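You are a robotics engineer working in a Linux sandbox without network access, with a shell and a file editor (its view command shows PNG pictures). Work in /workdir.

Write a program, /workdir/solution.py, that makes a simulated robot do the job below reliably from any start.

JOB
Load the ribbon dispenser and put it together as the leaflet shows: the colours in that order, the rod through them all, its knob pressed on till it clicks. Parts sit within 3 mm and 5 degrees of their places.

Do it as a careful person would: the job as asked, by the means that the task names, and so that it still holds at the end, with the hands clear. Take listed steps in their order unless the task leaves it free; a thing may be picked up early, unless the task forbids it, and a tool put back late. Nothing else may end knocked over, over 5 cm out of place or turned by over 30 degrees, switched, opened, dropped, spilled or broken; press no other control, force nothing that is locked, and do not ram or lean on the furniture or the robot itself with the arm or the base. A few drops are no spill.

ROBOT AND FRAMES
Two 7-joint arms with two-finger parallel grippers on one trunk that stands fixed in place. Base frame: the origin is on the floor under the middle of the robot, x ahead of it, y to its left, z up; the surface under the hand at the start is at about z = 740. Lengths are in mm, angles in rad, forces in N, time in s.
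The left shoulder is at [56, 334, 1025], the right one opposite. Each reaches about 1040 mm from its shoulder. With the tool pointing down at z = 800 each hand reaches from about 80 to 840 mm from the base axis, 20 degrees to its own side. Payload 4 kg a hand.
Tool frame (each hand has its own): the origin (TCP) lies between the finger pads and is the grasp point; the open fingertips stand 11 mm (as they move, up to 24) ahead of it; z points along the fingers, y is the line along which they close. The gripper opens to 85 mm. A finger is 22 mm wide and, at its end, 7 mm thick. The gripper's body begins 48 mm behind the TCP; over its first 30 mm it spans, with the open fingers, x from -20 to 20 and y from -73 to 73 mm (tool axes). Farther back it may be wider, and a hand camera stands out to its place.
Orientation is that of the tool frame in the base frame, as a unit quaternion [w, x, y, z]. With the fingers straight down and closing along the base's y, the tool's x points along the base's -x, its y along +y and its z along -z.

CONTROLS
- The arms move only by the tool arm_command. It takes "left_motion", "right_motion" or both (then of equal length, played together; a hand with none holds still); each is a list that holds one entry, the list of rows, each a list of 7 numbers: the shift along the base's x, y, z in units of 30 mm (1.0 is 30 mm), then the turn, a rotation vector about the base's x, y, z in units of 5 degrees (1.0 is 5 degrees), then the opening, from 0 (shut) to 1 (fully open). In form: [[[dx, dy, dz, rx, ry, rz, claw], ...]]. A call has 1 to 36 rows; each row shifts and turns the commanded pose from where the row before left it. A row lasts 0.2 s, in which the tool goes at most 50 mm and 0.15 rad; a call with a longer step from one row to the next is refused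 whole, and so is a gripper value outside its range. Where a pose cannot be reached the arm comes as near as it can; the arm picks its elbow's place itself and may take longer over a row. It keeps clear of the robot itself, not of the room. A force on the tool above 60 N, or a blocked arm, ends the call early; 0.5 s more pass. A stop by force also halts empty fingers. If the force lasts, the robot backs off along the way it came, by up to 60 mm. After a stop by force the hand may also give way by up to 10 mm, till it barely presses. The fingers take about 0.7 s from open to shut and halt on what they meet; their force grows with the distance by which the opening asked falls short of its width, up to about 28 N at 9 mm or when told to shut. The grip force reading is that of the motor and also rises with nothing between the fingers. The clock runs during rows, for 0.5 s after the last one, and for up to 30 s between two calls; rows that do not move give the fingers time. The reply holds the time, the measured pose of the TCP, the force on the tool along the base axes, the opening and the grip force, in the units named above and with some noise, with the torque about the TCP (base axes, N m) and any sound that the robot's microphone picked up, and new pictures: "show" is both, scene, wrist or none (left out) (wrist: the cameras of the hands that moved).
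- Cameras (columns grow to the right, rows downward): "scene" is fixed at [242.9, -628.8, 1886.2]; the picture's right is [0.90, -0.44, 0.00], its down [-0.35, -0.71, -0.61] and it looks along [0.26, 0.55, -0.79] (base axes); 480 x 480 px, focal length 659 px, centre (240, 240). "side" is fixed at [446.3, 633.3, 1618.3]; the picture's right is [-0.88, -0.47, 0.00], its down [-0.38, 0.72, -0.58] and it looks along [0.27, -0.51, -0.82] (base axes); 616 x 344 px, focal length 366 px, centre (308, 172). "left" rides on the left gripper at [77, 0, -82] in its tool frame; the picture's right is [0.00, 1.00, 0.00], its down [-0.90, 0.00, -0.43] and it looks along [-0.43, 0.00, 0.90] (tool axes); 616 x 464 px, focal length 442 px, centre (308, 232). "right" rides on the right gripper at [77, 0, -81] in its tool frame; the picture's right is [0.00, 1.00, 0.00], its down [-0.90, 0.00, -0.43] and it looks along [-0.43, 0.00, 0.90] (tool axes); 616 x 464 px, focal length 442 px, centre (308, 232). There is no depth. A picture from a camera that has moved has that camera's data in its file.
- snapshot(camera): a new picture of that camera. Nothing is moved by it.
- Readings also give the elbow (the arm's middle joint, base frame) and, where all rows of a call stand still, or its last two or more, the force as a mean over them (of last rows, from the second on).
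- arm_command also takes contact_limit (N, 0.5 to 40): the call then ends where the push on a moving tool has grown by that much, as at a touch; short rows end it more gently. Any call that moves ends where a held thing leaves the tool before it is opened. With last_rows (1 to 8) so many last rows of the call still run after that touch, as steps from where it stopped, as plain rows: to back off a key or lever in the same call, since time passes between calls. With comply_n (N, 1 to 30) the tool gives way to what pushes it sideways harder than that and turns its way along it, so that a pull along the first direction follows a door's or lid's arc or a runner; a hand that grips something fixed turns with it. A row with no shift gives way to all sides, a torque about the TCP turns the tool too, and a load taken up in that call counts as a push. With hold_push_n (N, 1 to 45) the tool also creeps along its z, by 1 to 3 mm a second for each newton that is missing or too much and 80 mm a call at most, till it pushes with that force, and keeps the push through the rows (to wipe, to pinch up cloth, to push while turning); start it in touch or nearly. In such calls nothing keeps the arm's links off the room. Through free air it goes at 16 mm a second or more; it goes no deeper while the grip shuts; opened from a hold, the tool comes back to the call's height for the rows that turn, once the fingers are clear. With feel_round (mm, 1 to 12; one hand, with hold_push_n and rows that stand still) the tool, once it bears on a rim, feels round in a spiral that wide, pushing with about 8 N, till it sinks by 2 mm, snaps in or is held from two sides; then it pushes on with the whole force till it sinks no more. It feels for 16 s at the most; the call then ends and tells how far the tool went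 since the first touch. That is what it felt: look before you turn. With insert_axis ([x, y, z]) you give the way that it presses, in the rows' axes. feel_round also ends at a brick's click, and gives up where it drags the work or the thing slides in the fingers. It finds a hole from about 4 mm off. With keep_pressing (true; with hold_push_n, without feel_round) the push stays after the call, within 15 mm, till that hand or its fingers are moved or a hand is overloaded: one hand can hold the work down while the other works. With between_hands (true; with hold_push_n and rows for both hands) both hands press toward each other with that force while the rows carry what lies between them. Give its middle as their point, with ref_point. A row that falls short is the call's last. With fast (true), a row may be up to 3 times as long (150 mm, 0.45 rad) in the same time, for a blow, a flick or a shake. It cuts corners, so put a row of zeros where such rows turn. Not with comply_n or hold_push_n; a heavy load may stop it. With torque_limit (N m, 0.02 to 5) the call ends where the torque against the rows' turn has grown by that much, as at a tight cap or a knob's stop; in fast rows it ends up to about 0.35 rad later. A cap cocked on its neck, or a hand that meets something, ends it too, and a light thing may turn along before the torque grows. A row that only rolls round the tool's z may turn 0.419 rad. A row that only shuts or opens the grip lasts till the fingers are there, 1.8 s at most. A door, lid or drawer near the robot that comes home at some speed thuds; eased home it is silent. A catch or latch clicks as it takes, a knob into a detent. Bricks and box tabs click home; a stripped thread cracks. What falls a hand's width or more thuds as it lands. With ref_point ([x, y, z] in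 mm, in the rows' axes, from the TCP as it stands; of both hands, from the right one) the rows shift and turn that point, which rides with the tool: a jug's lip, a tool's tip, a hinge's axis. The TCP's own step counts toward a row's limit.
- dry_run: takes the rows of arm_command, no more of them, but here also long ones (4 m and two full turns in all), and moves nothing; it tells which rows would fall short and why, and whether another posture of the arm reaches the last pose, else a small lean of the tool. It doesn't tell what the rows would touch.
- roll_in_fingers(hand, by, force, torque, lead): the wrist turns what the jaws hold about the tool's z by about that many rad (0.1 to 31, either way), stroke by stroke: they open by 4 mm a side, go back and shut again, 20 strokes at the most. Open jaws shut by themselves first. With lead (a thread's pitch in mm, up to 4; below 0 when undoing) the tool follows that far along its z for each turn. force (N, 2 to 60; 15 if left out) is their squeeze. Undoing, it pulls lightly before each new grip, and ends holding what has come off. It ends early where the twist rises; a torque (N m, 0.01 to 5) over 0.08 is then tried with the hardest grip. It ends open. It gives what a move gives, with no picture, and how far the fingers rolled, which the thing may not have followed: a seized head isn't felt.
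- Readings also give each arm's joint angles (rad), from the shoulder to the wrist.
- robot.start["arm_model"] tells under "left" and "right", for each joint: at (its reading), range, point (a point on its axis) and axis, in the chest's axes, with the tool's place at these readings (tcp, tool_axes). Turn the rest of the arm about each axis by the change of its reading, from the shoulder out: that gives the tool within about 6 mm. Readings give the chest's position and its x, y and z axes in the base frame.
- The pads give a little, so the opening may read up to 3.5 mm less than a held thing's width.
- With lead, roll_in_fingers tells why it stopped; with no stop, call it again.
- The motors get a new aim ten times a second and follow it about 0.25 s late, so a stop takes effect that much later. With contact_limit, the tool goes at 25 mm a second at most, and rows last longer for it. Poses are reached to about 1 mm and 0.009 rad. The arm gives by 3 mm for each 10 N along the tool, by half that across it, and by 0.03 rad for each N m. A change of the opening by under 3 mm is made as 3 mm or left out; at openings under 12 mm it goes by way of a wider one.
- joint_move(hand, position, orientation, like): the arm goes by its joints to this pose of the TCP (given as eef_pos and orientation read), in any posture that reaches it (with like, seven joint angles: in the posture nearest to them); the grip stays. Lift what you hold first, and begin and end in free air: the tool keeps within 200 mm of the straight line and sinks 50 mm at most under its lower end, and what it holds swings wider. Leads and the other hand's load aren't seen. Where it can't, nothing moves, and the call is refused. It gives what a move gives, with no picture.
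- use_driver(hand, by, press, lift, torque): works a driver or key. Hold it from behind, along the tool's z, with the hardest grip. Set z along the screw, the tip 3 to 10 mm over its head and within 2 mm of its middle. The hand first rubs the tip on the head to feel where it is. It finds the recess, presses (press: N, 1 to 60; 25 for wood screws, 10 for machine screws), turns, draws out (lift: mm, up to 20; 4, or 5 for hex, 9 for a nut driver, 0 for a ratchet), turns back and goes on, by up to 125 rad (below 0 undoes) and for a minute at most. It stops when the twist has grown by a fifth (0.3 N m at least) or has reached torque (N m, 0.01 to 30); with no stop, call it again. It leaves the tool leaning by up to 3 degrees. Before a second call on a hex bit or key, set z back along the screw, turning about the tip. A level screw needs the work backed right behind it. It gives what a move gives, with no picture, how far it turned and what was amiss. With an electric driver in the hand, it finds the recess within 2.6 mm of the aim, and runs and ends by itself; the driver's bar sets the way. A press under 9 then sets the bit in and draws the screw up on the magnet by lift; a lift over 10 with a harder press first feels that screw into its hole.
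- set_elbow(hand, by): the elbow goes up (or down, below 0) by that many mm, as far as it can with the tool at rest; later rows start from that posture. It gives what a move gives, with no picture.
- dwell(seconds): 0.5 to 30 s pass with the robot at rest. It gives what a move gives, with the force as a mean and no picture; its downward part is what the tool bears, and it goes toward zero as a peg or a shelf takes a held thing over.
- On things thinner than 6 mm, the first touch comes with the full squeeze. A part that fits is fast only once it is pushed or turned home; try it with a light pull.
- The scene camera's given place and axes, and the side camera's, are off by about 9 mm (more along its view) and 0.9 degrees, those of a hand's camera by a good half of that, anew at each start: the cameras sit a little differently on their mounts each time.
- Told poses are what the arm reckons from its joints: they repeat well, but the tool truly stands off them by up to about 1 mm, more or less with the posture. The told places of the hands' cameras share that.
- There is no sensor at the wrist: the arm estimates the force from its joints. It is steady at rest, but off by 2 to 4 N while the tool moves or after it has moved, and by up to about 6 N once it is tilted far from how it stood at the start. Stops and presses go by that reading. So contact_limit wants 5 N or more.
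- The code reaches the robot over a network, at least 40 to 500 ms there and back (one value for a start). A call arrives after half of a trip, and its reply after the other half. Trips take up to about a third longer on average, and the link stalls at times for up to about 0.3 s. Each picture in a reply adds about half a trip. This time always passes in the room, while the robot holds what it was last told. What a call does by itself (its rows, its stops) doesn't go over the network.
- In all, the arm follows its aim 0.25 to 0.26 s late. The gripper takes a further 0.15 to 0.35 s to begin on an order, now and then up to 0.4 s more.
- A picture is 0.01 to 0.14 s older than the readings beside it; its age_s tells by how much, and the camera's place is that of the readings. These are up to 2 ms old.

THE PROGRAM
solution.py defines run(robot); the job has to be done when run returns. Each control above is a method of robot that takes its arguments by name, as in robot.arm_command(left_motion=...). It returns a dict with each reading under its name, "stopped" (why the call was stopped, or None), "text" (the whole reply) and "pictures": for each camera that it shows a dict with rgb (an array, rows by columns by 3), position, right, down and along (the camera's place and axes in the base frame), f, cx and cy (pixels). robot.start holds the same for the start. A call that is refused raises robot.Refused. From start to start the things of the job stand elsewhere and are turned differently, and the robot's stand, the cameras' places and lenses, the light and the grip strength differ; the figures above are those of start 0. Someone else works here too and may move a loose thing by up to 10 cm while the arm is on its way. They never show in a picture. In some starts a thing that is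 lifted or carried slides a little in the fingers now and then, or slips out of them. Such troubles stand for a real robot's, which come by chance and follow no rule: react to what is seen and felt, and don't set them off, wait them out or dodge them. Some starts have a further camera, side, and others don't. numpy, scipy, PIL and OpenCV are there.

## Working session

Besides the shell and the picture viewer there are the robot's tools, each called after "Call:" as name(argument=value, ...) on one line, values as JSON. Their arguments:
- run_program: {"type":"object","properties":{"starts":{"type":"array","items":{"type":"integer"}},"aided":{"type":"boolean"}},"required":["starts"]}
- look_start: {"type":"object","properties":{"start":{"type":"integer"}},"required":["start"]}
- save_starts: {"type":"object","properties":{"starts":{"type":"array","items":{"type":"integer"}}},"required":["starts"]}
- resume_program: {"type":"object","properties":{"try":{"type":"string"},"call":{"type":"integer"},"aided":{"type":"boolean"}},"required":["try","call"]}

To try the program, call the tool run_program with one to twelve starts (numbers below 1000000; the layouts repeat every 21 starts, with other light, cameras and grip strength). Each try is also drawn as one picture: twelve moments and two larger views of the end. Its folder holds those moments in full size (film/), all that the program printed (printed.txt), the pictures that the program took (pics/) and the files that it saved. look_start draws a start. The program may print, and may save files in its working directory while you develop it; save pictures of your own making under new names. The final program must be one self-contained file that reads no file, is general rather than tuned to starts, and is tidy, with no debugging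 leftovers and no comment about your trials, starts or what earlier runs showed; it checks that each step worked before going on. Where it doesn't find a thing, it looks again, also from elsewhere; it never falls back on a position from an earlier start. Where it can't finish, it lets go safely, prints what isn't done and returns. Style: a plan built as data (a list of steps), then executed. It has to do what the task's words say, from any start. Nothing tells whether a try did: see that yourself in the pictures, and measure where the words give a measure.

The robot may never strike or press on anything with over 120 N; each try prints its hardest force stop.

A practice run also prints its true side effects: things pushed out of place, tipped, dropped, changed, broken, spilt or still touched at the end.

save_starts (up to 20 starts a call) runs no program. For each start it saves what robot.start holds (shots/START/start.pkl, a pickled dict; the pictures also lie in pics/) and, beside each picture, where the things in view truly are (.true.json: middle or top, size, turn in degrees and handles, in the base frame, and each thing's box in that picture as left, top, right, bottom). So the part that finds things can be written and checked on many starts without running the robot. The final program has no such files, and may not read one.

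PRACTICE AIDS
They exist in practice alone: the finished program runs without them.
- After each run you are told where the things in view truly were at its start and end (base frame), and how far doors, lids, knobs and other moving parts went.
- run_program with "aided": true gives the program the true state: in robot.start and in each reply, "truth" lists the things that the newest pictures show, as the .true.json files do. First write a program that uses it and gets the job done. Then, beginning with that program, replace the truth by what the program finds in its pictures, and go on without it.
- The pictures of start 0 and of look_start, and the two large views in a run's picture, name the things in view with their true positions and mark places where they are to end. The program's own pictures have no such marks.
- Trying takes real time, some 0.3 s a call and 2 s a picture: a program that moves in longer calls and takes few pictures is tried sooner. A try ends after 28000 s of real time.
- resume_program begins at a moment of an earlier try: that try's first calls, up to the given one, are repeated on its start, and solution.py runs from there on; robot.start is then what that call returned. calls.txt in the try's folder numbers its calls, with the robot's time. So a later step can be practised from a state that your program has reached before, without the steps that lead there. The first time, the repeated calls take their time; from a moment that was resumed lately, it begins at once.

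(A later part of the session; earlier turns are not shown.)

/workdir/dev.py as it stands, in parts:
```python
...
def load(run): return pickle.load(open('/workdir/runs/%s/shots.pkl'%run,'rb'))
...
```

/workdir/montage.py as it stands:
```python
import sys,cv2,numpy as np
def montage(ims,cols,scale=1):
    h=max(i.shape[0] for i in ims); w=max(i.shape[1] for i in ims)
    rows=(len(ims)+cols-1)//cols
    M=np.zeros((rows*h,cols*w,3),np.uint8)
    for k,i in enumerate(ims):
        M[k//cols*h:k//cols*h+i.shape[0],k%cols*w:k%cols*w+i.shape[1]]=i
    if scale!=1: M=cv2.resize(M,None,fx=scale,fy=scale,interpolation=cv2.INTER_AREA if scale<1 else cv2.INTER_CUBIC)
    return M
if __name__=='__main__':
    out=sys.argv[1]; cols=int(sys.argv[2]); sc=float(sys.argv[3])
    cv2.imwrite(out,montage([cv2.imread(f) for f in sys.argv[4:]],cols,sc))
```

Call:
run_program(starts=[0,1,2,3,4,5,6,7])

```text
start 0: the program ran to its end; ended at 1053 s after 351 calls; force stops 0; side effects: none; picture: runs/030_start0/film.png
truly, at the start (base frame, mm): dispenser frame middle [683.0, 108.0, 782.0], turned -94.0 degrees; ribbon reel middle [710.0, 387.0, 777.0], turned 169.0 degrees; ribbon reel middle [607.0, 341.0, 777.0], turned 169.0 degrees; ribbon reel middle [697.0, 323.0, 777.0], turned 169.0 degrees; ribbon reel middle [632.0, 469.0, 777.0], turned 169.0 degrees; ribbon reel middle [722.0, 451.0, 777.0], turned 169.0 degrees; ribbon reel middle [619.0, 405.0, 777.0], turned 169.0 degrees; back panel middle [791.0, 371.0, 781.0], turned -101.0 degrees; notched guide middle [705.0, -192.0, 766.0], turned -93.0 degrees; reel rod middle [656.0, -189.0, 764.0], turned -3.0 degrees; dispenser lid middle [788.0, -196.0, 773.0], turned -93.0 degrees; end knob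 middle [605.0, -186.0, 759.0], turned 177.0 degrees; reel rack middle [693.0, 390.0, 752.0], turned -101.0 degrees
truly, at the end (base frame, mm): dispenser frame middle [502.0, -7.0, 782.0], turned -90.0 degrees; ribbon reel middle [501.0, 78.0, 781.0], turned 180.0 degrees; ribbon reel middle [501.0, 44.0, 781.0], turned 180.0 degrees; ribbon reel middle [501.0, 10.0, 781.0], turned 0.0 degrees; ribbon reel middle [502.0, -24.0, 781.0], turned 180.0 degrees; ribbon reel middle [502.0, -58.0, 781.0], turned 180.0 degrees; ribbon reel middle [501.0, -92.0, 781.0], turned 0.0 degrees; back panel middle [790.0, 371.0, 781.0], turned -101.0 degrees; notched guide middle [441.0, -27.0, 783.0], turned -60.0 degrees; reel rod middle [501.0, -10.0, 780.0], turned 0.0 degrees; dispenser lid middle [788.0, -196.0, 773.0], turned -93.0 degrees; end knob middle [502.0, 118.0, 780.0], turned 0.0 degrees; reel rack middle [692.0, 390.0, 752.0], turned -101.0 degrees; rod board middle [710.0, -192.0, 752.0], turned -93.0 degrees
DROPS [['guide', 0.94, 0], ['rod', -0.44, 0], ['knob', -0.52, 0]]
[p28 c122] thread the rod: the rod was dropped on purpose at -0.44
[p36 c164] lay the knob on the mat: the knob was dropped on purpose at -0.52
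[p45 c222] slot in the guide: the guide was dropped on purpose at 0.94
[p51 c241] slot in the guide: the guide is not between the fingers
[p55 c252] slot in the guide: the guide is not free to be gripped
[p71 c294] slot in the guide: the guide is not where it was
[p75 c307] slot in the guide: the guide is not free to be gripped
[p79 c322] slot in the guide: the guide is not free to be gripped
[p83 c333] slot in the guide: the guide is not where it was
[p87 c347] slot in the guide: the guide is not free to be gripped
Not done: slot in the guide; draw the rack within reach; slot in the back panel; put the rack back; put the lid on
calls 351 pics 87 clock 1052 real 1541

start 1: the program ran to its end; ended at 687 s after 307 calls; force stops 0; side effects: none; picture: runs/030_start1/film.png
truly, at the start (base frame, mm): dispenser frame middle [695.0, -12.0, 782.0], turned -124.0 degrees; ribbon reel middle [717.0, 301.0, 777.0], turned 170.0 degrees; ribbon reel middle [615.0, 253.0, 777.0], turned 170.0 degrees; ribbon reel middle [706.0, 237.0, 777.0], turned 170.0 degrees; ribbon reel middle [638.0, 381.0, 777.0], turned 170.0 degrees; ribbon reel middle [729.0, 365.0, 777.0], turned 170.0 degrees; ribbon reel middle [627.0, 317.0, 777.0], turned 170.0 degrees; back panel middle [799.0, 286.0, 781.0], turned -100.0 degrees; notched guide middle [705.0, -325.0, 766.0], turned -90.0 degrees; reel rod middle [656.0, -325.0, 764.0], turned 0.0 degrees; dispenser lid middle [788.0, -325.0, 773.0], turned -90.0 degrees; end knob middle [605.0, -325.0, 759.0], turned 180.0 degrees; rod board middle [710.0, -325.0, 752.0], turned -90.0 degrees; reel rack middle [700.0, 304.0, 752.0], turned -100.0 degrees
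truly, at the end (base frame, mm): dispenser frame middle [499.0, 0.0, 782.0], turned -91.0 degrees; ribbon reel middle [499.0, 84.0, 781.0], turned 179.0 degrees; ribbon reel middle [500.0, 50.0, 781.0], turned 179.0 degrees; ribbon reel middle [499.0, 16.0, 781.0], turned -1.0 degrees; ribbon reel middle [499.0, -17.0, 781.0], turned -1.0 degrees; ribbon reel middle [498.0, -51.0, 781.0], turned 179.0 degrees; ribbon reel middle [497.0, -84.0, 781.0], turned 179.0 degrees; back panel middle [536.0, -1.0, 785.0], turned -91.0 degrees; notched guide middle [462.0, 1.0, 770.0], turned -91.0 degrees; reel rod middle [498.0, -4.0, 780.0], turned -1.0 degrees; dispenser lid middle [499.0, 0.0, 831.0], turned -91.0 degrees; end knob middle [500.0, 125.0, 780.0], turned 179.0 degrees; reel rack middle [701.0, 305.0, 752.0], turned -100.0 degrees; rod board middle [709.0, -325.0, 752.0], turned -90.0 degrees
DROPS [['lid', 0.39, 0], ['frame', 0.35, 0], ['rod', 0.82, 0]]
[p8 c26] stand the frame on the mat: the frame was dropped on purpose at 0.35
[p32 c135] thread the rod: the rod was dropped on purpose at 0.82
[p59 c274] put the lid on: the lid was dropped on purpose at 0.39
The dispenser is loaded and put together.
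calls 307 pics 67 clock 687 real 896

start 2: the program ran to its end; ended at 584 s after 293 calls; force stops 0; side effects: none; picture: runs/030_start2/film.png
truly, at the start (base frame, mm): dispenser frame middle [741.0, 151.0, 782.0], turned -62.0 degrees; ribbon reel middle [745.0, 481.0, 777.0], turned -163.0 degrees; ribbon reel middle [677.0, 391.0, 777.0], turned -163.0 degrees; ribbon reel middle [765.0, 419.0, 777.0], turned -163.0 degrees; ribbon reel middle [638.0, 515.0, 777.0], turned -163.0 degrees; ribbon reel middle [726.0, 543.0, 777.0], turned -163.0 degrees; ribbon reel middle [657.0, 453.0, 777.0], turned -163.0 degrees; back panel middle [824.0, 505.0, 781.0], turned -73.0 degrees; notched guide middle [755.0, -175.0, 766.0], turned -90.0 degrees; reel rod middle [706.0, -175.0, 764.0], turned 0.0 degrees; dispenser lid middle [838.0, -175.0, 773.0], turned -90.0 degrees; end knob middle [655.0, -175.0, 759.0], turned 180.0 degrees; reel rack middle [729.0, 476.0, 752.0], turned -73.0 degrees
truly, at the end (base frame, mm): dispenser frame middle [502.0, -2.0, 782.0], turned -90.0 degrees; ribbon reel middle [502.0, 82.0, 781.0], turned 0.0 degrees; ribbon reel middle [501.0, 48.0, 781.0], turned 178.0 degrees; ribbon reel middle [503.0, 15.0, 781.0], turned -173.0 degrees; ribbon reel middle [502.0, -20.0, 781.0], turned -180.0 degrees; ribbon reel middle [887.0, -41.0, 762.0], turned 119.0 degrees; ribbon reel middle [658.0, 453.0, 777.0], turned -162.0 degrees; back panel middle [825.0, 506.0, 781.0], turned -72.0 degrees; notched guide middle [755.0, -175.0, 766.0], turned -90.0 degrees; reel rod middle [706.0, -175.0, 764.0], turned 0.0 degrees; dispenser lid middle [838.0, -175.0, 773.0], turned -90.0 degrees; end knob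 middle [655.0, -175.0, 759.0], turned 180.0 degrees; reel rack middle [729.0, 476.0, 752.0], turned -72.0 degrees
DROPS [['guide', -0.46, 0], ['rod', 0.7, 0], ['blue', 0.89, 0]]
[p22 c91] load the blue reel: the blue reel was dropped on purpose at 0.89
[rec p33 c119] load the blue reel: the blue reel is nowhere to be seen
[rec p44 c147] load the blue reel: the blue reel is nowhere to be seen
[rec p55 c175] load the blue reel: the blue reel is nowhere to be seen
[rec p66 c205] load the blue reel: the blue reel is nowhere to be seen
[rec p77 c233] load the blue reel: the blue reel is nowhere to be seen
[rec p88 c261] load the blue reel: the blue reel is nowhere to be seen
[rec p99 c289] load the blue reel: the blue reel is nowhere to be seen
Not done: load the blue reel; load the purple reel; thread the rod; lay the knob on the mat; press the knob on; slot in the guide; draw the rack within reach; slot in the back panel; put the rack back; put the lid on
calls 293 pics 99 clock 584 real 621

start 3: the program ran to its end; ended at 758 s after 273 calls; force stops 0; side effects: none; picture: runs/030_start3/film.png
truly, at the start (base frame, mm): dispenser frame middle [703.0, 107.0, 782.0], turned -71.0 degrees; ribbon reel middle [756.0, 447.0, 777.0], turned -169.0 degrees; ribbon reel middle [679.0, 365.0, 777.0], turned -169.0 degrees; ribbon reel middle [769.0, 383.0, 777.0], turned -169.0 degrees; ribbon reel middle [654.0, 493.0, 777.0], turned -169.0 degrees; ribbon reel middle [744.0, 511.0, 777.0], turned -169.0 degrees; ribbon reel middle [666.0, 429.0, 777.0], turned -169.0 degrees; back panel middle [838.0, 463.0, 781.0], turned -79.0 degrees; notched guide middle [755.0, -175.0, 766.0], turned -90.0 degrees; reel rod middle [706.0, -175.0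, 764.0], turned 0.0 degrees; dispenser lid middle [838.0, -175.0, 773.0], turned -90.0 degrees; end knob middle [655.0, -175.0, 759.0], turned 180.0 degrees; rod board middle [760.0, -175.0, 752.0], turned -90.0 degrees
truly, at the end (base frame, mm): dispenser frame middle [502.0, 0.0, 782.0], turned -90.0 degrees; ribbon reel middle [502.0, 84.0, 781.0], turned 0.0 degrees; ribbon reel middle [501.0, 51.0, 781.0], turned -179.0 degrees; ribbon reel middle [501.0, 17.0, 781.0], turned -180.0 degrees; ribbon reel middle [501.0, -18.0, 781.0], turned 180.0 degrees; ribbon reel middle [501.0, -51.0, 781.0], turned -180.0 degrees; ribbon reel middle [502.0, -86.0, 781.0], turned 180.0 degrees; back panel middle [838.0, 463.0, 781.0], turned -79.0 degrees; notched guide middle [587.0, 1.0, 749.0], turned -110.0 degrees; reel rod middle [501.0, -4.0, 780.0], turned 0.0 degrees; dispenser lid middle [838.0, -175.0, 773.0], turned -90.0 degrees; end knob middle [500.0, 125.0, 780.0], turned -180.0 degrees; reel rack middle [740.0, 444.0, 752.0], turned -79.0 degrees
DROPS [['guide', 0.85, 0], ['panel', -0.37, 0], ['frame', 0.07, 0]]
[p8 c26] stand the frame on the mat: the frame was dropped on purpose at 0.07
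[rec p10 c36] stand the frame on the mat: the frame slipped out of the fingers
[p44 c215] slot in the guide: the guide was dropped on purpose at 0.85
[p52 c239] slot in the guide: the left arm was held up: out of reach
[p52 c242] slot in the guide: the left arm was held up: out of reach
[p52 c247] slot in the guide: the left arm was held up: out of reach
[p52 c252] slot in the guide: the left arm was held up: out of reach
[p52 c257] slot in the guide: the left arm was held up: out of reach
[p52 c262] slot in the guide: the left arm was held up: out of reach
[p52 c267] slot in the guide: the left arm was held up: out of reach
Not done: slot in the guide; draw the rack within reach; slot in the back panel; put the rack back; put the lid on
calls 273 pics 52 clock 757 real 958

start 4: the program ran to its end; ended at 806 s after 363 calls; force stops 0; side effects: none; picture: runs/030_start4/film.png
truly, at the start (base frame, mm): dispenser frame middle [749.0, 155.0, 782.0], turned -66.0 degrees; ribbon reel middle [741.0, 469.0, 777.0], turned 175.0 degrees; ribbon reel middle [644.0, 412.0, 777.0], turned 175.0 degrees; ribbon reel middle [735.0, 404.0, 777.0], turned 175.0 degrees; ribbon reel middle [655.0, 542.0, 777.0], turned 175.0 degrees; ribbon reel middle [747.0, 533.0, 777.0], turned 175.0 degrees; ribbon reel middle [649.0, 477.0, 777.0], turned 175.0 degrees; back panel middle [824.0, 461.0, 781.0], turned -95.0 degrees; notched guide middle [758.0, -182.0, 766.0], turned -88.0 degrees; reel rod middle [708.0, -183.0, 764.0], turned 2.0 degrees; dispenser lid middle [841.0, -179.0, 773.0], turned -88.0 degrees; end knob middle [657.0, -185.0, 759.0], turned -178.0 degrees; reel rack middle [724.0, 470.0, 752.0], turned -95.0 degrees
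truly, at the end (base frame, mm): dispenser frame middle [500.0, 0.0, 782.0], turned -89.0 degrees; ribbon reel middle [500.0, 85.0, 781.0], turned -179.0 degrees; ribbon reel middle [500.0, 51.0, 781.0], turned -180.0 degrees; ribbon reel middle [500.0, 18.0, 781.0], turned -179.0 degrees; ribbon reel middle [501.0, -16.0, 781.0], turned -179.0 degrees; ribbon reel middle [501.0, -50.0, 781.0], turned -179.0 degrees; ribbon reel middle [501.0, -85.0, 781.0], turned 1.0 degrees; back panel middle [537.0, 0.0, 785.0], turned -89.0 degrees; notched guide middle [463.0, -1.0, 770.0], turned -89.0 degrees; reel rod middle [499.0, -3.0, 780.0], turned -179.0 degrees; dispenser lid middle [499.0, 0.0, 831.0], turned -89.0 degrees; end knob middle [498.0, 125.0, 780.0], turned 1.0 degrees; reel rack middle [724.0, 469.0, 752.0], turned -95.0 degrees
DROPS [['rod', -0.13, 0], ['knob', 0.2, 1], ['green', -0.17, 0]]
[p19 c76] load the green reel: the green reel was dropped on purpose at -0.17
[p32 c129] thread the rod: the rod was dropped on purpose at -0.13
[p42 c183] press the knob on: the knob was dropped on purpose at 0.20
[p63 c271] slot in the guide: the guide slipped out of the fingers
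The dispenser is loaded and put together.
calls 363 pics 86 clock 806 real 1115

start 5: the program ran to its end; ended at 661 s after 304 calls; force stops 0; side effects: none; picture: runs/030_start5/film.png
truly, at the start (base frame, mm): dispenser frame middle [685.0, 54.0, 782.0], turned -110.0 degrees; ribbon reel middle [745.0, 355.0, 777.0], turned 174.0 degrees; ribbon reel middle [647.0, 300.0, 777.0], turned 174.0 degrees; ribbon reel middle [738.0, 290.0, 777.0], turned 174.0 degrees; ribbon reel middle [661.0, 429.0, 777.0], turned 174.0 degrees; ribbon reel middle [752.0, 419.0, 777.0], turned 174.0 degrees; ribbon reel middle [654.0, 365.0, 777.0], turned 174.0 degrees; back panel middle [828.0, 346.0, 781.0], turned -96.0 degrees; notched guide middle [758.0, -285.0, 766.0], turned -89.0 degrees; reel rod middle [708.0, -286.0, 764.0], turned 1.0 degrees; dispenser lid middle [841.0, -283.0, 773.0], turned -89.0 degrees; end knob middle [658.0, -287.0, 759.0], turned -179.0 degrees; rod board middle [763.0, -285.0, 752.0], turned -89.0 degrees; reel rack middle [728.0, 357.0, 752.0], turned -96.0 degrees
truly, at the end (base frame, mm): dispenser frame middle [503.0, -1.0, 782.0], turned -90.0 degrees; ribbon reel middle [502.0, 84.0, 781.0], turned 0.0 degrees; ribbon reel middle [503.0, 49.0, 781.0], turned 0.0 degrees; ribbon reel middle [503.0, 16.0, 781.0], turned -180.0 degrees; ribbon reel middle [502.0, -18.0, 781.0], turned -180.0 degrees; ribbon reel middle [503.0, -52.0, 781.0], turned -180.0 degrees; ribbon reel middle [502.0, -86.0, 781.0], turned 0.0 degrees; back panel middle [540.0, -1.0, 785.0], turned -90.0 degrees; notched guide middle [466.0, -1.0, 770.0], turned -90.0 degrees; reel rod middle [502.0, -5.0, 780.0], turned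 0.0 degrees; dispenser lid middle [502.0, -1.0, 831.0], turned -90.0 degrees; end knob middle [502.0, 124.0, 780.0], turned 0.0 degrees; reel rack middle [728.0, 356.0, 752.0], turned -96.0 degrees; rod board middle [763.0, -285.0, 752.0], turned -89.0 degrees
DROPS [['guide', -0.29, 0], ['knob', -0.01, 1], ['lid', 0.27, 0]]
[p34 c157] press the knob on: the knob was dropped on purpose at -0.01
[p41 c201] slot in the guide: the guide was dropped on purpose at -0.29
[p59 c271] put the lid on: the lid was dropped on purpose at 0.27
The dispenser is loaded and put together.
calls 304 pics 67 clock 661 real 926

start 6: the program ran to its end; ended at 803 s after 325 calls; force stops 0; side effects: none; picture: runs/030_start6/film.png
truly, at the start (base frame, mm): dispenser frame middle [649.0, -44.0, 782.0], turned -73.0 degrees; ribbon reel middle [692.0, 226.0, 777.0], turned 178.0 degrees; ribbon reel middle [598.0, 164.0, 777.0], turned 178.0 degrees; ribbon reel middle [690.0, 161.0, 777.0], turned 178.0 degrees; ribbon reel middle [603.0, 294.0, 777.0], turned 178.0 degrees; ribbon reel middle [695.0, 291.0, 777.0], turned 178.0 degrees; ribbon reel middle [600.0, 229.0, 777.0], turned 178.0 degrees; back panel middle [775.0, 222.0, 781.0], turned -92.0 degrees; notched guide middle [709.0, -356.0, 766.0], turned -91.0 degrees; reel rod middle [659.0, -355.0, 764.0], turned -1.0 degrees; dispenser lid middle [792.0, -358.0, 773.0], turned -91.0 degrees; end knob middle [608.0, -354.0, 759.0], turned 179.0 degrees; reel rack middle [675.0, 226.0, 752.0], turned -92.0 degrees; rod board middle [714.0, -357.0, 752.0], turned -91.0 degrees
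truly, at the end (base frame, mm): dispenser frame middle [500.0, -48.0, 782.0], turned -90.0 degrees; ribbon reel middle [500.0, 38.0, 781.0], turned -180.0 degrees; ribbon reel middle [501.0, 4.0, 781.0], turned -180.0 degrees; ribbon reel middle [501.0, -30.0, 781.0], turned 0.0 degrees; ribbon reel middle [500.0, -64.0, 781.0], turned 0.0 degrees; ribbon reel middle [501.0, -98.0, 781.0], turned -180.0 degrees; ribbon reel middle [501.0, -133.0, 781.0], turned -180.0 degrees; back panel middle [537.0, -47.0, 785.0], turned -90.0 degrees; notched guide middle [463.0, -49.0, 770.0], turned -90.0 degrees; reel rod middle [499.0, -51.0, 780.0], turned 0.0 degrees; dispenser lid middle [500.0, -47.0, 831.0], turned -90.0 degrees; end knob middle [499.0, 77.0, 780.0], turned 0.0 degrees; reel rack middle [675.0, 227.0, 752.0], turned -92.0 degrees; rod board middle [714.0, -357.0, 752.0], turned -91.0 degrees
DROPS [['yellow', 0.02, 0], ['rod', -0.38, 0], ['knob', 0.34, 0]]
[p16 c69] load the yellow reel: the yellow reel was dropped on purpose at 0.02
[p20 c84] load the yellow reel: the right arm was held up: out of reach
[p34 c147] thread the rod: the rod was dropped on purpose at -0.38
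[p42 c189] lay the knob on the mat: the knob was dropped on purpose at 0.34
The dispenser is loaded and put together.
calls 325 pics 70 clock 802 real 987

start 7: the program ran to its end; ended at 466 s after 241 calls; force stops 0; side effects: ribbon knob is still touched; picture: runs/030_start7/film.png
truly, at the start (base frame, mm): dispenser frame middle [686.0, 93.0, 782.0], turned -93.0 degrees; ribbon reel middle [694.0, 460.0, 777.0], turned -163.0 degrees; ribbon reel middle [626.0, 371.0, 777.0], turned -163.0 degrees; ribbon reel middle [713.0, 398.0, 777.0], turned -163.0 degrees; ribbon reel middle [587.0, 495.0, 777.0], turned -163.0 degrees; ribbon reel middle [675.0, 522.0, 777.0], turned -163.0 degrees; ribbon reel middle [606.0, 433.0, 777.0], turned -163.0 degrees; back panel middle [773.0, 485.0, 781.0], turned -73.0 degrees; notched guide middle [707.0, -191.0, 766.0], turned -91.0 degrees; reel rod middle [658.0, -190.0, 764.0], turned -1.0 degrees; dispenser lid middle [790.0, -193.0, 773.0], turned -91.0 degrees; end knob middle [607.0, -188.0, 759.0], turned 179.0 degrees; reel rack middle [678.0, 455.0, 752.0], turned -73.0 degrees; rod board middle [712.0, -191.0, 752.0], turned -91.0 degrees
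truly, at the end (base frame, mm): dispenser frame middle [499.0, -2.0, 782.0], turned -90.0 degrees; ribbon reel middle [499.0, 82.0, 781.0], turned 179.0 degrees; ribbon reel middle [500.0, 48.0, 781.0], turned 180.0 degrees; ribbon reel middle [499.0, 15.0, 781.0], turned 179.0 degrees; ribbon reel middle [499.0, -20.0, 781.0], turned 180.0 degrees; ribbon reel middle [498.0, -52.0, 781.0], turned 180.0 degrees; ribbon reel middle [498.0, -86.0, 781.0], turned 180.0 degrees; back panel middle [772.0, 485.0, 781.0], turned -73.0 degrees; notched guide middle [707.0, -191.0, 766.0], turned -91.0 degrees; reel rod middle [500.0, -6.0, 780.0], turned 0.0 degrees; dispenser lid middle [790.0, -193.0, 773.0], turned -91.0 degrees; end knob middle [624.0, 26.0, 856.0], turned 169.0 degrees; rod board middle [711.0, -191.0, 752.0], turned -91.0 degrees; ribbon dispenser leaflet middle [960.0, 130.0, 873.0], turned -90.0 degrees
DROPS [['frame', 0.51, 0], ['lid', -0.11, 0], ['knob', 0.68, 0]]
[p8 c26] stand the frame on the mat: the frame was dropped on purpose at 0.51
[p36 c165] lay the knob on the mat: the knob was dropped on purpose at 0.68
[p45 c192] lay the knob on the mat: the left arm was held up: out of reach
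[p45 c195] lay the knob on the mat: the left arm was held up: out of reach
[p45 c198] lay the knob on the mat: the left arm was held up: out of reach
[p45 c201] lay the knob on the mat: the left arm was held up: out of reach
[p45 c204] lay the knob on the mat: the left arm was held up: out of reach
[p45 c207] lay the knob on the mat: the left arm was held up: out of reach
[p45 c210] lay the knob on the mat: the left arm was held up: out of reach
[p45 c213] take the hands clear: the left arm was held up: out of reach
[p45 c217] take the hands clear: the left arm was held up: out of reach
[p45 c221] take the hands clear: the left arm was held up: out of reach
[p45 c225] take the hands clear: the left arm was held up: out of reach
[p45 c229] take the hands clear: the left arm was held up: out of reach
[p45 c233] take the hands clear: the left arm was held up: out of reach
[p45 c237] take the hands clear: the left arm was held up: out of reach
[p45 c241] take the hands clear: the left arm was held up: out of reach
Not done: lay the knob on the mat; press the knob on; slot in the guide; draw the rack within reach; slot in the back panel; put the rack back; put the lid on
calls 241 pics 45 clock 466 real 586
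```

```bash
cd /workdir && ./C 030_start7 165 196 190; echo; ./C 030_start3 216 243 190; echo; ./C 030_start6 70 90 190
```

```text
 c165 t355 r n13 d[11.9 178.2 92.8] r[-0.1 0. -0.2] @ [617.3, -9.6, 870.6] F [0.9, -0.5, 0.2] o 33.6 
FORCED DROP knob 0.68
!! TROUBLE the knob was dropped on purpose at 0.68
== recover lay the knob on the mat#165
 c166 t356 l n1 d[0. 0. 0.] @ [430.5, 349.3, 1020.4] F [0.6, -0.9, 0.3] o 85.2 
 c167 t357 r n1 d[0. 0. 0.] @ [616.6, -9.3, 870.7] F [1.7, -0.8, 0.7] o 0.0 
 c168 t362 r n19 d[-65.4 -10.7 183.3] r[16. -16.3 -90.] @ [552.6, -19.5, 1053.8] F [-0.6, 0.4, 0.4] o 85.2 
 c170 t366 r n7 d[42.2 -74.6 -145.2] r[-0. -18.7 -0.] @ [594.4, -94.2, 909.3] F [1.7, 0.8, 0.9] o 85.2 
 c172 t369 r n8 d[112.5 -0.1 36.7] r[0. 36. -0.] @ [707.9, -93.6, 946.2] F [0.8, -1.7, -0.3] o 85.2 
 fit p39 frame FAIL m0.39 n120 [499.34 -1.92 740. 0. 0. -0.29]
 fit p39 knob OK m0.57 n100 [710.1 -95.65 739.92 25.06 114.99 113.67]
 fit p39 knob FAIL m0.55 n99 [710.1 -95.65 739.92 25.06 114.99 113.67]
 c174 t374 r n8 d[-128.2 52.2 -34.6] r[-0. -36. -0.] @ [578.8, -41.8, 911.5] F [1.7, -2.1, 0.1] o 85.2 
 c176 t377 r n8 d[112.9 -0.1 36.6] r[0. 36. 0.] @ [691.4, -41.2, 947.2] F [0.2, 0.0, 1.0] o 85.2 
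 fit p41 frame OK m0.71 n221 [499.99 -3.61 739.97 0. -0. -0.71]
 fit p41 knob OK m0.36 n214 [692.6 -31.64 754.35 0.24 2.11 173.32]
 fit p41 knob FAIL m0.52 n256 [692.6 -31.64 754.35 0.24 2.11 173.32]
 c178 t383 r n12 d[-261.6 -307.9 72.4] r[-0. 8. -0.] @ [429.6, -350.2, 1020.0] F [-0.4, -0.7, -0.3] o 85.2 
 c179 t387 l n11 d[184.6 -300. 34.1] r[-0. -25. 0.] @ [615.0, 50.4, 1055.4] F [-0.8, 0.4, -0.9] o 85.2 
 c181 t392 l n11 d[-185.1 299.8 -34.5] r[0. 25. 0.] @ [430.4, 349.1, 1020.5] F [-1.2, 0.3, 0.3] o 85.2 
 c182 t396 r n11 d[72.7 338. -108.4] r[-0. -44. -0.] @ [502.8, -12.0, 911.2] F [0.5, 0.5, -0.5] o 85.2 
 c184 t399 r n8 d[113.2 -0. 36.7] r[0. 36. 0.] @ [616.0, -11.2, 948.2] F [0.9, -0.1, 0.3] o 85.2 
 fit p44 frame OK m0.80 n319 [499.79 -3.51 739.85 -0. -0.01 -0.52]
 fit p44 knob OK m0.93 n220 [614.9 -14.38 760.53 -89.1 9.31 -9.51]
 fit p44 knob OK m0.93 n220 [614.91 -14.37 760.42 -89.31 9.28 -9.55]
== lay the knob on the mat (call 185, t399)
 c186 t405 r n12 d[-186. -338. 71.6] r[0. 8. 0.] @ [429.8, -349.1, 1020.9] F [2.4, -1.0, 0.4] o 85.2 
 c187 t412 l n25 d[188.1 -348.3 -184.] r[-37. -30.1 -102.1] @ [618.7, 1.8, 838.1] F [-0.1, -3.5, 2.1] o 36.0 
 fit p45 knob OK m0.81 n108 [614.53 -13.38 760.54 -89.31 9.24 -9.51]
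 c189 t416 l n10 d[-0.2 0.9 -70.8] r[0. 0. 0.1] @ [618.6, 3.4, 766.7] F [-1.1, -1.9, 2.3] o 36.0 {'cl': 8} 
 c190 t417 l n1 d[0. 0. 0.] @ [618.5, 3.3, 767.2] F [-0.7, -2.7, 1.5] o 22.1 
 c191 t420 l n7 d[0.7 0.7 91.1] r[-0. 0.1 -0.1] @ [619.0, 3.4, 857.3] F [0.6, -2.1, 0.8] o 22.1 
 c192 t424 l n24 d[1.3 -0.5 -76.4] r[89. -9.4 12.1] @ [620.2, 4.0, 868.4] F [-0.6, 0.4, -0.6] o 22.1 
!! TROUBLE the left arm was held up: out of reach
== recover lay the knob on the mat#192
 c193 t425 r n1 d[0. 0. 0.] @ [429.7, -349.3, 1020.8] F [0.2, 1.4, 1.9] o 85.2 
== lay the knob on the mat (call 193, t425)
 c194 t426 l n1 d[0.4 0.8 2.4] r[-0.3 -0.1 -0.3] @ [620.0, 5.0, 870.5] F [-0.4, 0.3, -0.5] o 22.1 
 c195 t427 l n5 d[-0.4 -1.4 -88.7] r[8.6 0.1 1.1] @ [620.3, 5.3, 871.0] F [-1.4, 0.0, -0.2] o 22.1 
!! TROUBLE the left arm was held up: out of reach
== recover lay the knob on the mat#195
 c196 t428 r n1 d[0. 0. 0.] @ [429.7, -349.3, 1020.9] F [0.8, 1.0, 2.0] o 85.2 

 c216 t532 l n1 d[0. 0. 0.] @ [430.5, 350.2, 1020.6] F [-0.4, -0.7, -0.3] o 85.1 
 c217 t534 r n1 d[0. 0. 0.] @ [489.7, -19.1, 882.1] F [0.3, 0.9, -0.6] o 0.0 
 c218 t540 r n20 d[-65. 4.2 171.8] r[-22.4 -21.9 90.] @ [424.2, -15.5, 1053.1] F [-1.1, 0.3, 0.3] o 84.7 
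 c220 t575 r n8 d[84.5 -176.3 -139.3] r[0.2 -19. 0.] @ [509.8, -192.5, 913.6] F [-1.5, -1.1, 0.4] o 84.7 
 c222 t577 r n2 d[0. 0. 54.9] @ [509.3, -192.6, 968.6] F [-0.2, -0.4, 0.0] o 84.7 
 c223 t584 r n0 d[0. 0. 0.] @ [430.2, -350.1, 1019.6] F [0.7, 0.1, -1.2] o 84.7 
 c224 t587 r n9 d[191.7 158.6 -68.8] r[0. -8. 0.] @ [621.8, -190.7, 951.9] F [-0.3, 1.1, -0.9] o 84.7 
 fit p47 frame OK m0.88 n103 [500.68 1.29 739.97 0.01 0.01 0.39]
 fit p47 guide OK m0.49 n605 [628.09 -190.5 740.69 -0.04 -23.29 -0.02]
 fit p47 guide FAIL m0.50 n581 [628.09 -190.5 740.69 -0.04 -23.29 -0.02]
 c226 t592 r n8 d[-113.7 56.3 -35.7] r[-0. -36. 0.] @ [507.8, -134.7, 916.2] F [0.1, 0.4, 0.1] o 84.7 
 c228 t596 r n8 d[112.9 -0.2 36.6] r[-0. 36. 0.] @ [621.5, -134.9, 952.7] F [-0.3, 0.1, -1.6] o 84.7 
 fit p49 frame OK m0.88 n228 [501.35 1.25 739.94 0.01 0. 0.28]
 fit p49 guide OK m0.53 n575 [628.9 -135.62 740.29 0.18 -23.97 0.05]
 fit p49 guide FAIL m0.54 n579 [628.9 -135.62 740.29 0.18 -23.97 0.05]
 c230 t602 r n10 d[-190.7 -215.2 67.8] r[-0. 8. 0.] @ [430.4, -350.5, 1020.5] F [-0.4, 1.1, -0.6] o 84.7 
 c231 t605 l n10 d[-45.4 -300. 34.] r[-0. -25. -0.] @ [385.2, 49.6, 1054.6] F [0.8, 0.8, -1.3] o 85.1 
 c233 t638 l n10 d[45.7 300. -34.] r[-0. 25. 0.] @ [431.0, 351.1, 1020.3] F [-1.1, 1.1, -0.7] o 85.1 
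 c234 t642 r n11 d[-76.8 348.9 -101.4] r[-0. -44. -0.] @ [354.2, -0.4, 918.9] F [-1.6, 0.0, 0.1] o 84.7 
 c236 t646 r n8 d[113.1 -0.4 36.7] r[0. 36. -0.] @ [467.2, -1.3, 955.4] F [-0.3, -0.1, -0.5] o 84.7 
 fit p52 frame OK m0.88 n814 [501.06 1.42 739.8 0.02 0.01 0.16]
 fit p52 guide OK m0.66 n440 [456.77 1.3 749.24 -52.6 0.26 -171.78]
 fit p52 guide OK m0.67 n452 [456.76 1.19 749.19 -52.89 0.3 -171.68]
== slot in the guide (call 237, t646)
 c238 t652 r n11 d[-36.5 -348.6 64.8] r[0. 8. -0.] @ [430.6, -349.6, 1021.0] F [-0.5, 0.1, -1.8] o 84.7 
 c239 t658 l n24 d[-37.6 -281.6 -205.3] r[-35.3 -35.8 90.1] @ [404.6, 156.5, 918.0] F [1.5, 0.7, 1.2] o 52.4 
!! TROUBLE the left arm was held up: out of reach
== recover slot in the guide#239
 c240 t659 l n1 d[0. 0. 0.] @ [404.8, 156.5, 918.1] F [1.6, 0.8, 1.4] o 52.4 
 c241 t660 r n1 d[0. 0. 0.] @ [430.7, -349.4, 1020.7] F [-0.2, 0.4, -1.4] o 84.7 
== slot in the guide (call 241, t660)
 c242 t662 l n10 d[-10.3 -87. -102.6] r[-3.5 -16.4 27.4] @ [405.0, 154.5, 917.1] F [1.8, -0.9, 0.0] o 52.4 
!! TROUBLE the left arm was held up: out of reach
== recover slot in the guide#242
 c243 t664 l n1 d[0. 0. 0.] @ [405.0, 154.5, 917.2] F [1.9, -0.9, 0.0] o 52.4 

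 c70 t182 l n1 d[0. 0. 0.8] @ [651.9, 122.9, 870.6] F [1.5, 2.4, -0.4] o 0.0 
 c71 t183 r n1 d[0. 0. 0.] @ [429.6, -350.4, 1019.2] F [0.2, -0.1, 0.9] o 85.1 
 c72 t188 l n19 d[-65.4 -0.2 184.1] r[15.9 -16.4 -88.6] @ [586.8, 123.2, 1054.1] F [1.5, 1.2, -0.2] o 84.7 
 c74 t193 l n6 d[-8.4 68. -131.1] r[-0. -19. -0.] @ [578.1, 191.8, 922.7] F [1.1, 0.8, 1.6] o 84.7 
 c76 t197 l n8 d[112.6 -0.6 36.5] r[-0. 36. 0.] @ [690.8, 191.0, 959.1] F [1.2, 1.3, -1.2] o 84.7 
 fit p19 frame FAIL m0.00 n0 [501.21 -49.86 740. 0. 0. 0.34]
 fit p19 yellow reel OK m0.81 n647 [690.57 190.21 764.61 83.25 39.74 39.6]
 fit p19 yellow reel OK m0.81 n647 [690.56 190.2 764.61 83.31 39.43 39.15]
== load the yellow reel (call 77, t197)
 c78 t201 l n10 d[-259.9 160.2 60.5] r[-0. 8. -0.] @ [431.3, 350.9, 1019.7] F [0.3, -0.3, 0.4] o 84.7 
 c79 t206 r n19 d[255.3 531.8 -172.] r[26.1 -45.2 60.4] @ [685.2, 182.1, 847.6] F [-0.5, 0.8, -1.3] o 70.3 
 fit p20 yellow reel OK m0.46 n266 [691.19 191.15 765.31 87.64 -22.27 -22.16]
 c81 t210 r n10 d[1.4 0.6 -69.2] r[0. -0. 1.3] @ [686.2, 182.5, 777.8] F [0.6, 1.9, -0.5] o 70.3 {'cl': 8} 
 c82 t212 r n1 d[0. 0. 0.] @ [686.1, 182.5, 778.5] F [0.6, 2.1, -0.3] o 57.8 
 c83 t215 r n7 d[-0.5 0.1 103.4] r[0.2 -0.1 -0.] @ [685.2, 181.9, 881.9] F [0.0, 0.7, 0.2] o 57.8 
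 c84 t222 r n27 d[-65.6 -218.8 -90.8] r[-86. 21.9 28.3] @ [619.6, -29.2, 879.2] F [2.2, -1.5, 0.8] o 57.8 
!! TROUBLE the right arm was held up: out of reach
== recover load the yellow reel#84
 c85 t223 l n1 d[0. 0. 0.] @ [431.1, 350.8, 1019.9] F [1.1, 0.6, 0.5] o 84.7 
== load the yellow reel (call 85, t223)
 c86 t224 r n1 d[-0.8 0.8 1.6] r[0.3 -0.1 -0.3] @ [619.2, -28.6, 881.8] F [2.4, -1.7, -1.0] o 57.8 
 c87 t228 r n5 d[0.8 -7.1 -89.9] r[-4.1 0.1 1.] @ [620.1, -36.0, 790.9] F [1.6, -3.0, -0.9] o 57.8 
 c88 t230 r n4 d[0. 0. -13.5] r[-0. 0.1 -0.] @ [619.5, -35.9, 778.5] F [1.7, -2.1, 1.1] o 57.8 {'cl': 7} 
 c89 t232 r n5 d[0. 0. 0.] @ [620.2, -35.5, 777.5] F [2.6, -1.9, -0.5] o 61.6 
 c90 t233 r n1 d[0. 0. 0.] @ [620.2, -35.5, 777.5] F [2.7, -1.9, -0.4] o 70.3 
```

```bash
cd /workdir && grep -E '^ +c(187|191|192|195) ' runs/030_start7/log.txt | cut -c1-520; echo; grep -E '^ +c(239|242) ' runs/030_start3/log.txt | cut -c1-520; echo;  grep -E '^ +c(79|84|87) ' runs/030_start6/log.txt | cut -c1-520; python - <<'E'
import pickle
d=pickle.load(open('/workdir/shots/0/start.pkl','rb'))
print([ (j['range']) for j in d['arm_model']['left']['joints']] if 'joints' in d['arm_model']['left'] else d['arm_model']['left'])
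E
```

```text
    c187 t412 l n25 d[ 188.1 -348.3 -184. ] r[ -37.   -30.1 -102.1] @ [618.7, 1.8, 838.1] F [-0.1, -3.5, 2.1] T [0.47, 0.0, -0.34] o 36.0 J [-0.2, 1.3, -0.8, -0.2, 1.8]  
    c191 t420 l n7 d[ 0.7  0.7 91.1] r[-0.   0.1 -0.1] @ [619.0, 3.4, 857.3] F [0.6, -2.1, 0.8] T [0.09, -0.01, -0.38] o 22.1 J [-0.2, 1.2, -0.8, -0.2, 1.7]  
    c192 t424 l n24 d[  1.3  -0.5 -76.4] r[89.  -9.4 12.1] @ [620.2, 4.0, 868.4] F [-0.6, 0.4, -0.6] T [-0.21, -0.04, -0.09] o 22.1 J [0.7, 1.4, -0.0, 0.4, 1.0]  
    c195 t427 l n5 d[ -0.4  -1.4 -88.7] r[8.6 0.1 1.1] @ [620.3, 5.3, 871.0] F [-1.4, 0.0, -0.2] T [0.0, -0.15, 0.03] o 22.1 J [0.7, 1.4, 0.0, 0.4, 1.0]  

    c239 t658 l n24 d[ -37.6 -281.6 -205.3] r[-35.3 -35.8  90.1] @ [404.6, 156.5, 918.0] F [1.5, 0.7, 1.2] T [0.15, 0.49, -0.3] o 52.4 J [-0.5, 0.3, -1.2, -1.0, -0.6]  
    c242 t662 l n10 d[ -10.3  -87.  -102.6] r[ -3.5 -16.4  27.4] @ [405.0, 154.5, 917.1] F [1.8, -0.9, 0.0] T [0.29, 0.58, -0.11] o 52.4 J [-0.6, 0.6, -1.4, -1.2, -0.3]  

    c79 t206 r n19 d[ 255.3  531.8 -172. ] r[ 26.1 -45.2  60.4] @ [685.2, 182.1, 847.6] F [-0.5, 0.8, -1.3] T [-0.1, -0.03, -0.44] o 70.3 J [0.2, 1.1, -0.7, 0.5, 0.3]  
    c84 t222 r n27 d[ -65.6 -218.8  -90.8] r[-86.   21.9  28.3] @ [619.6, -29.2, 879.2] F [2.2, -1.5, 0.8] T [0.05, 0.36, -0.08] o 57.8 J [0.7, 1.4, -0.9, 1.4, 1.0]  
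    c87 t228 r n5 d[  0.8  -7.1 -89.9] r[-4.1  0.1  1. ] @ [620.1, -36.0, 790.9] F [1.6, -3.0, -0.9] T [0.11, 0.32, 0.06] o 57.8 J [0.6, 1.5, -1.2, 1.7, 0.8]  
{'at': [-0.71524, 0.43773, -1.24355, 1.43361, 0.41329, 1.55806, 2.63911], 'range': [[-3.05433, 3.05433], [-2.19911, 2.19911], [-3.05433, 3.05433], [0.03491, 2.53073], [-3.05433, 3.05433], [-2.04204, 2.04204], [-3.05433, 3.05433]], 'point': [[60.0, 330.0, -128.4], [56.5, 334.1, 0.0], [119.6, 397.4, 190.5], [184.2, 450.7, 383.6], [364.1, 345.3, 383.9], [456.9, 294.2, 382.7], [457.0, 293.9, 215.2]], 'axis': [[0.0, 0.0, -1.0], [-0.6558, 0.755, 0.0], [0.32, 0.278, 0.9057], [0.4368, 0.805, -0.4014], [0.8766, -0.4811, -0.0112], [0.4812, 0.8766, 0.0002], [0.0015, -0.0006, -1.0]], 'slides': [False, False, False, False, False, False, False], 'tcp': [457.3, 293.8, 73.2], 'tool_axes': [[-1.0, -0.0005, -0.0015], [-0.0005, 1.0, -0.0006], [0.0015, -0.0006, -1.0]]}
```

```bash
cd /workdir && ls runs/030_start3 | head -5; python montage.py v/a.png 3 0.7 runs/030_start3/f050.jpg runs/030_start3/f051.jpg runs/030_start3/f052.jpg runs/030_start0/f047.jpg runs/030_start0/f049.jpg runs/030_start0/f051.jpg
```

```text
calls.txt
dev.pkl
f001.jpg
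f002.jpg
f003.jpg
```

View /workdir/v/a.png

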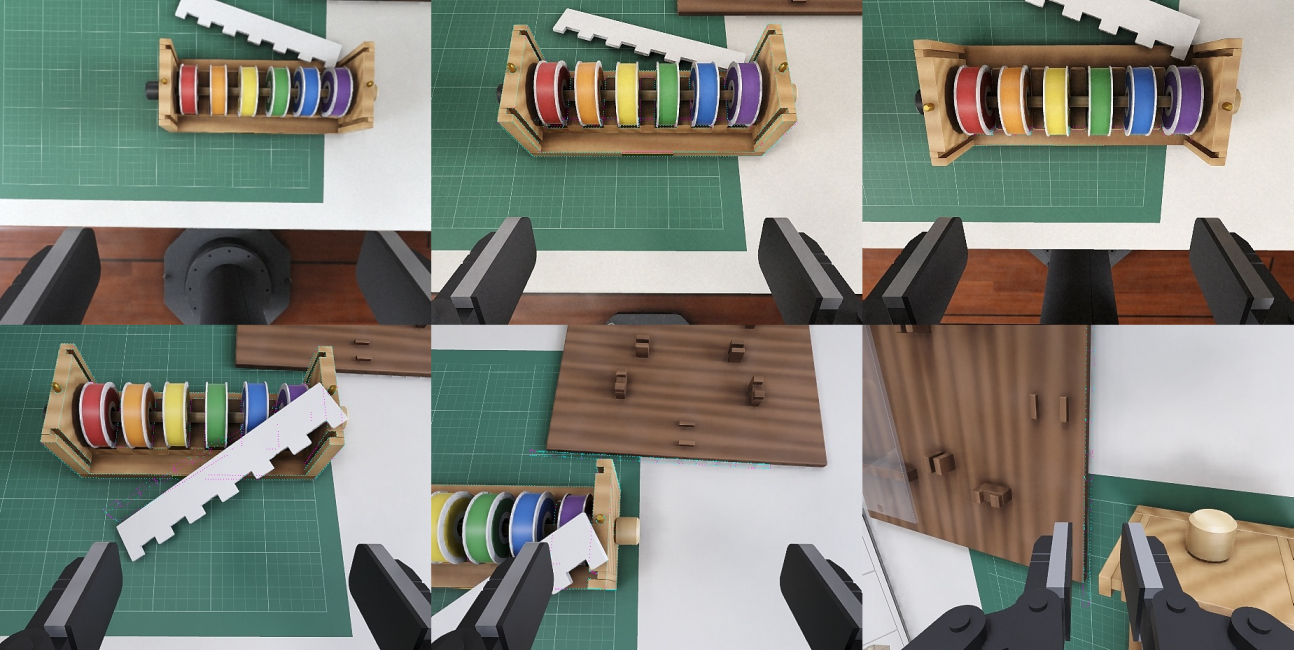

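```bash
cd /workdir && sed -n '190,196p' runs/030_start7/calls.txt | cut -c1-400; sed -n '238,243p' runs/030_start3/calls.txt | cut -c1-400
```

```text
190 416.9 s arm_command
191 419.6 s arm_command
192 424.5 s arm_command
193 425.2 s arm_command
194 426.1 s arm_command
195 426.9 s arm_command
196 427.7 s arm_command
238 651.8 s arm_command
239 657.9 s arm_command
240 659.1 s arm_command
241 660.2 s arm_command
242 662.3 s arm_command
243 663.5 s arm_command
```

```bash
cd /workdir && ls runs/030_start2/film | tail -3; grep -n "fit p.* panel" runs/030_start1/log.txt | cut -c1-60 | head -4; python montage.py v/a.png 3 0.7 runs/030_start2/f023.jpg runs/030_start2/f024.jpg runs/030_start2/f027.jpg runs/030_start2/f028.jpg runs/030_start1/f052.jpg runs/030_start1/f055.jpg; ./C 030_start2 92 119 120 | grep -v ' c[0-9]'
```

```text
09_390s.png
10_484s.png
11_584s.png
342:  fit p52 panel OK m0.88 n254 [743.78 288.85 748.06   0.
352:  fit p54 panel OK m0.90 n364 [538.12  -1.65 831.94   0.
357:  fit p55 panel OK m0.86 n185 [537.15   0.26 810.51   0.
363:  fit p56 panel OK m1.00 n183 [536.72  -0.07 751.62  -0.
!! TROUBLE the blue reel is nowhere to be seen
== recover load the blue reel#119
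!! TROUBLE the blue reel is nowhere to be seen
== recover load the blue reel#147
!! TROUBLE the blue reel is nowhere to be seen
== recover load the blue reel#175
!! TROUBLE the blue reel is nowhere to be seen
== recover load the blue reel#205
!! TROUBLE the blue reel is nowhere to be seen
== recover load the blue reel#233
!! TROUBLE the blue reel is nowhere to be seen
== recover load the blue reel#261
!! TROUBLE the blue reel is nowhere to be seen
== take the hands clear (call 289, t577)
```

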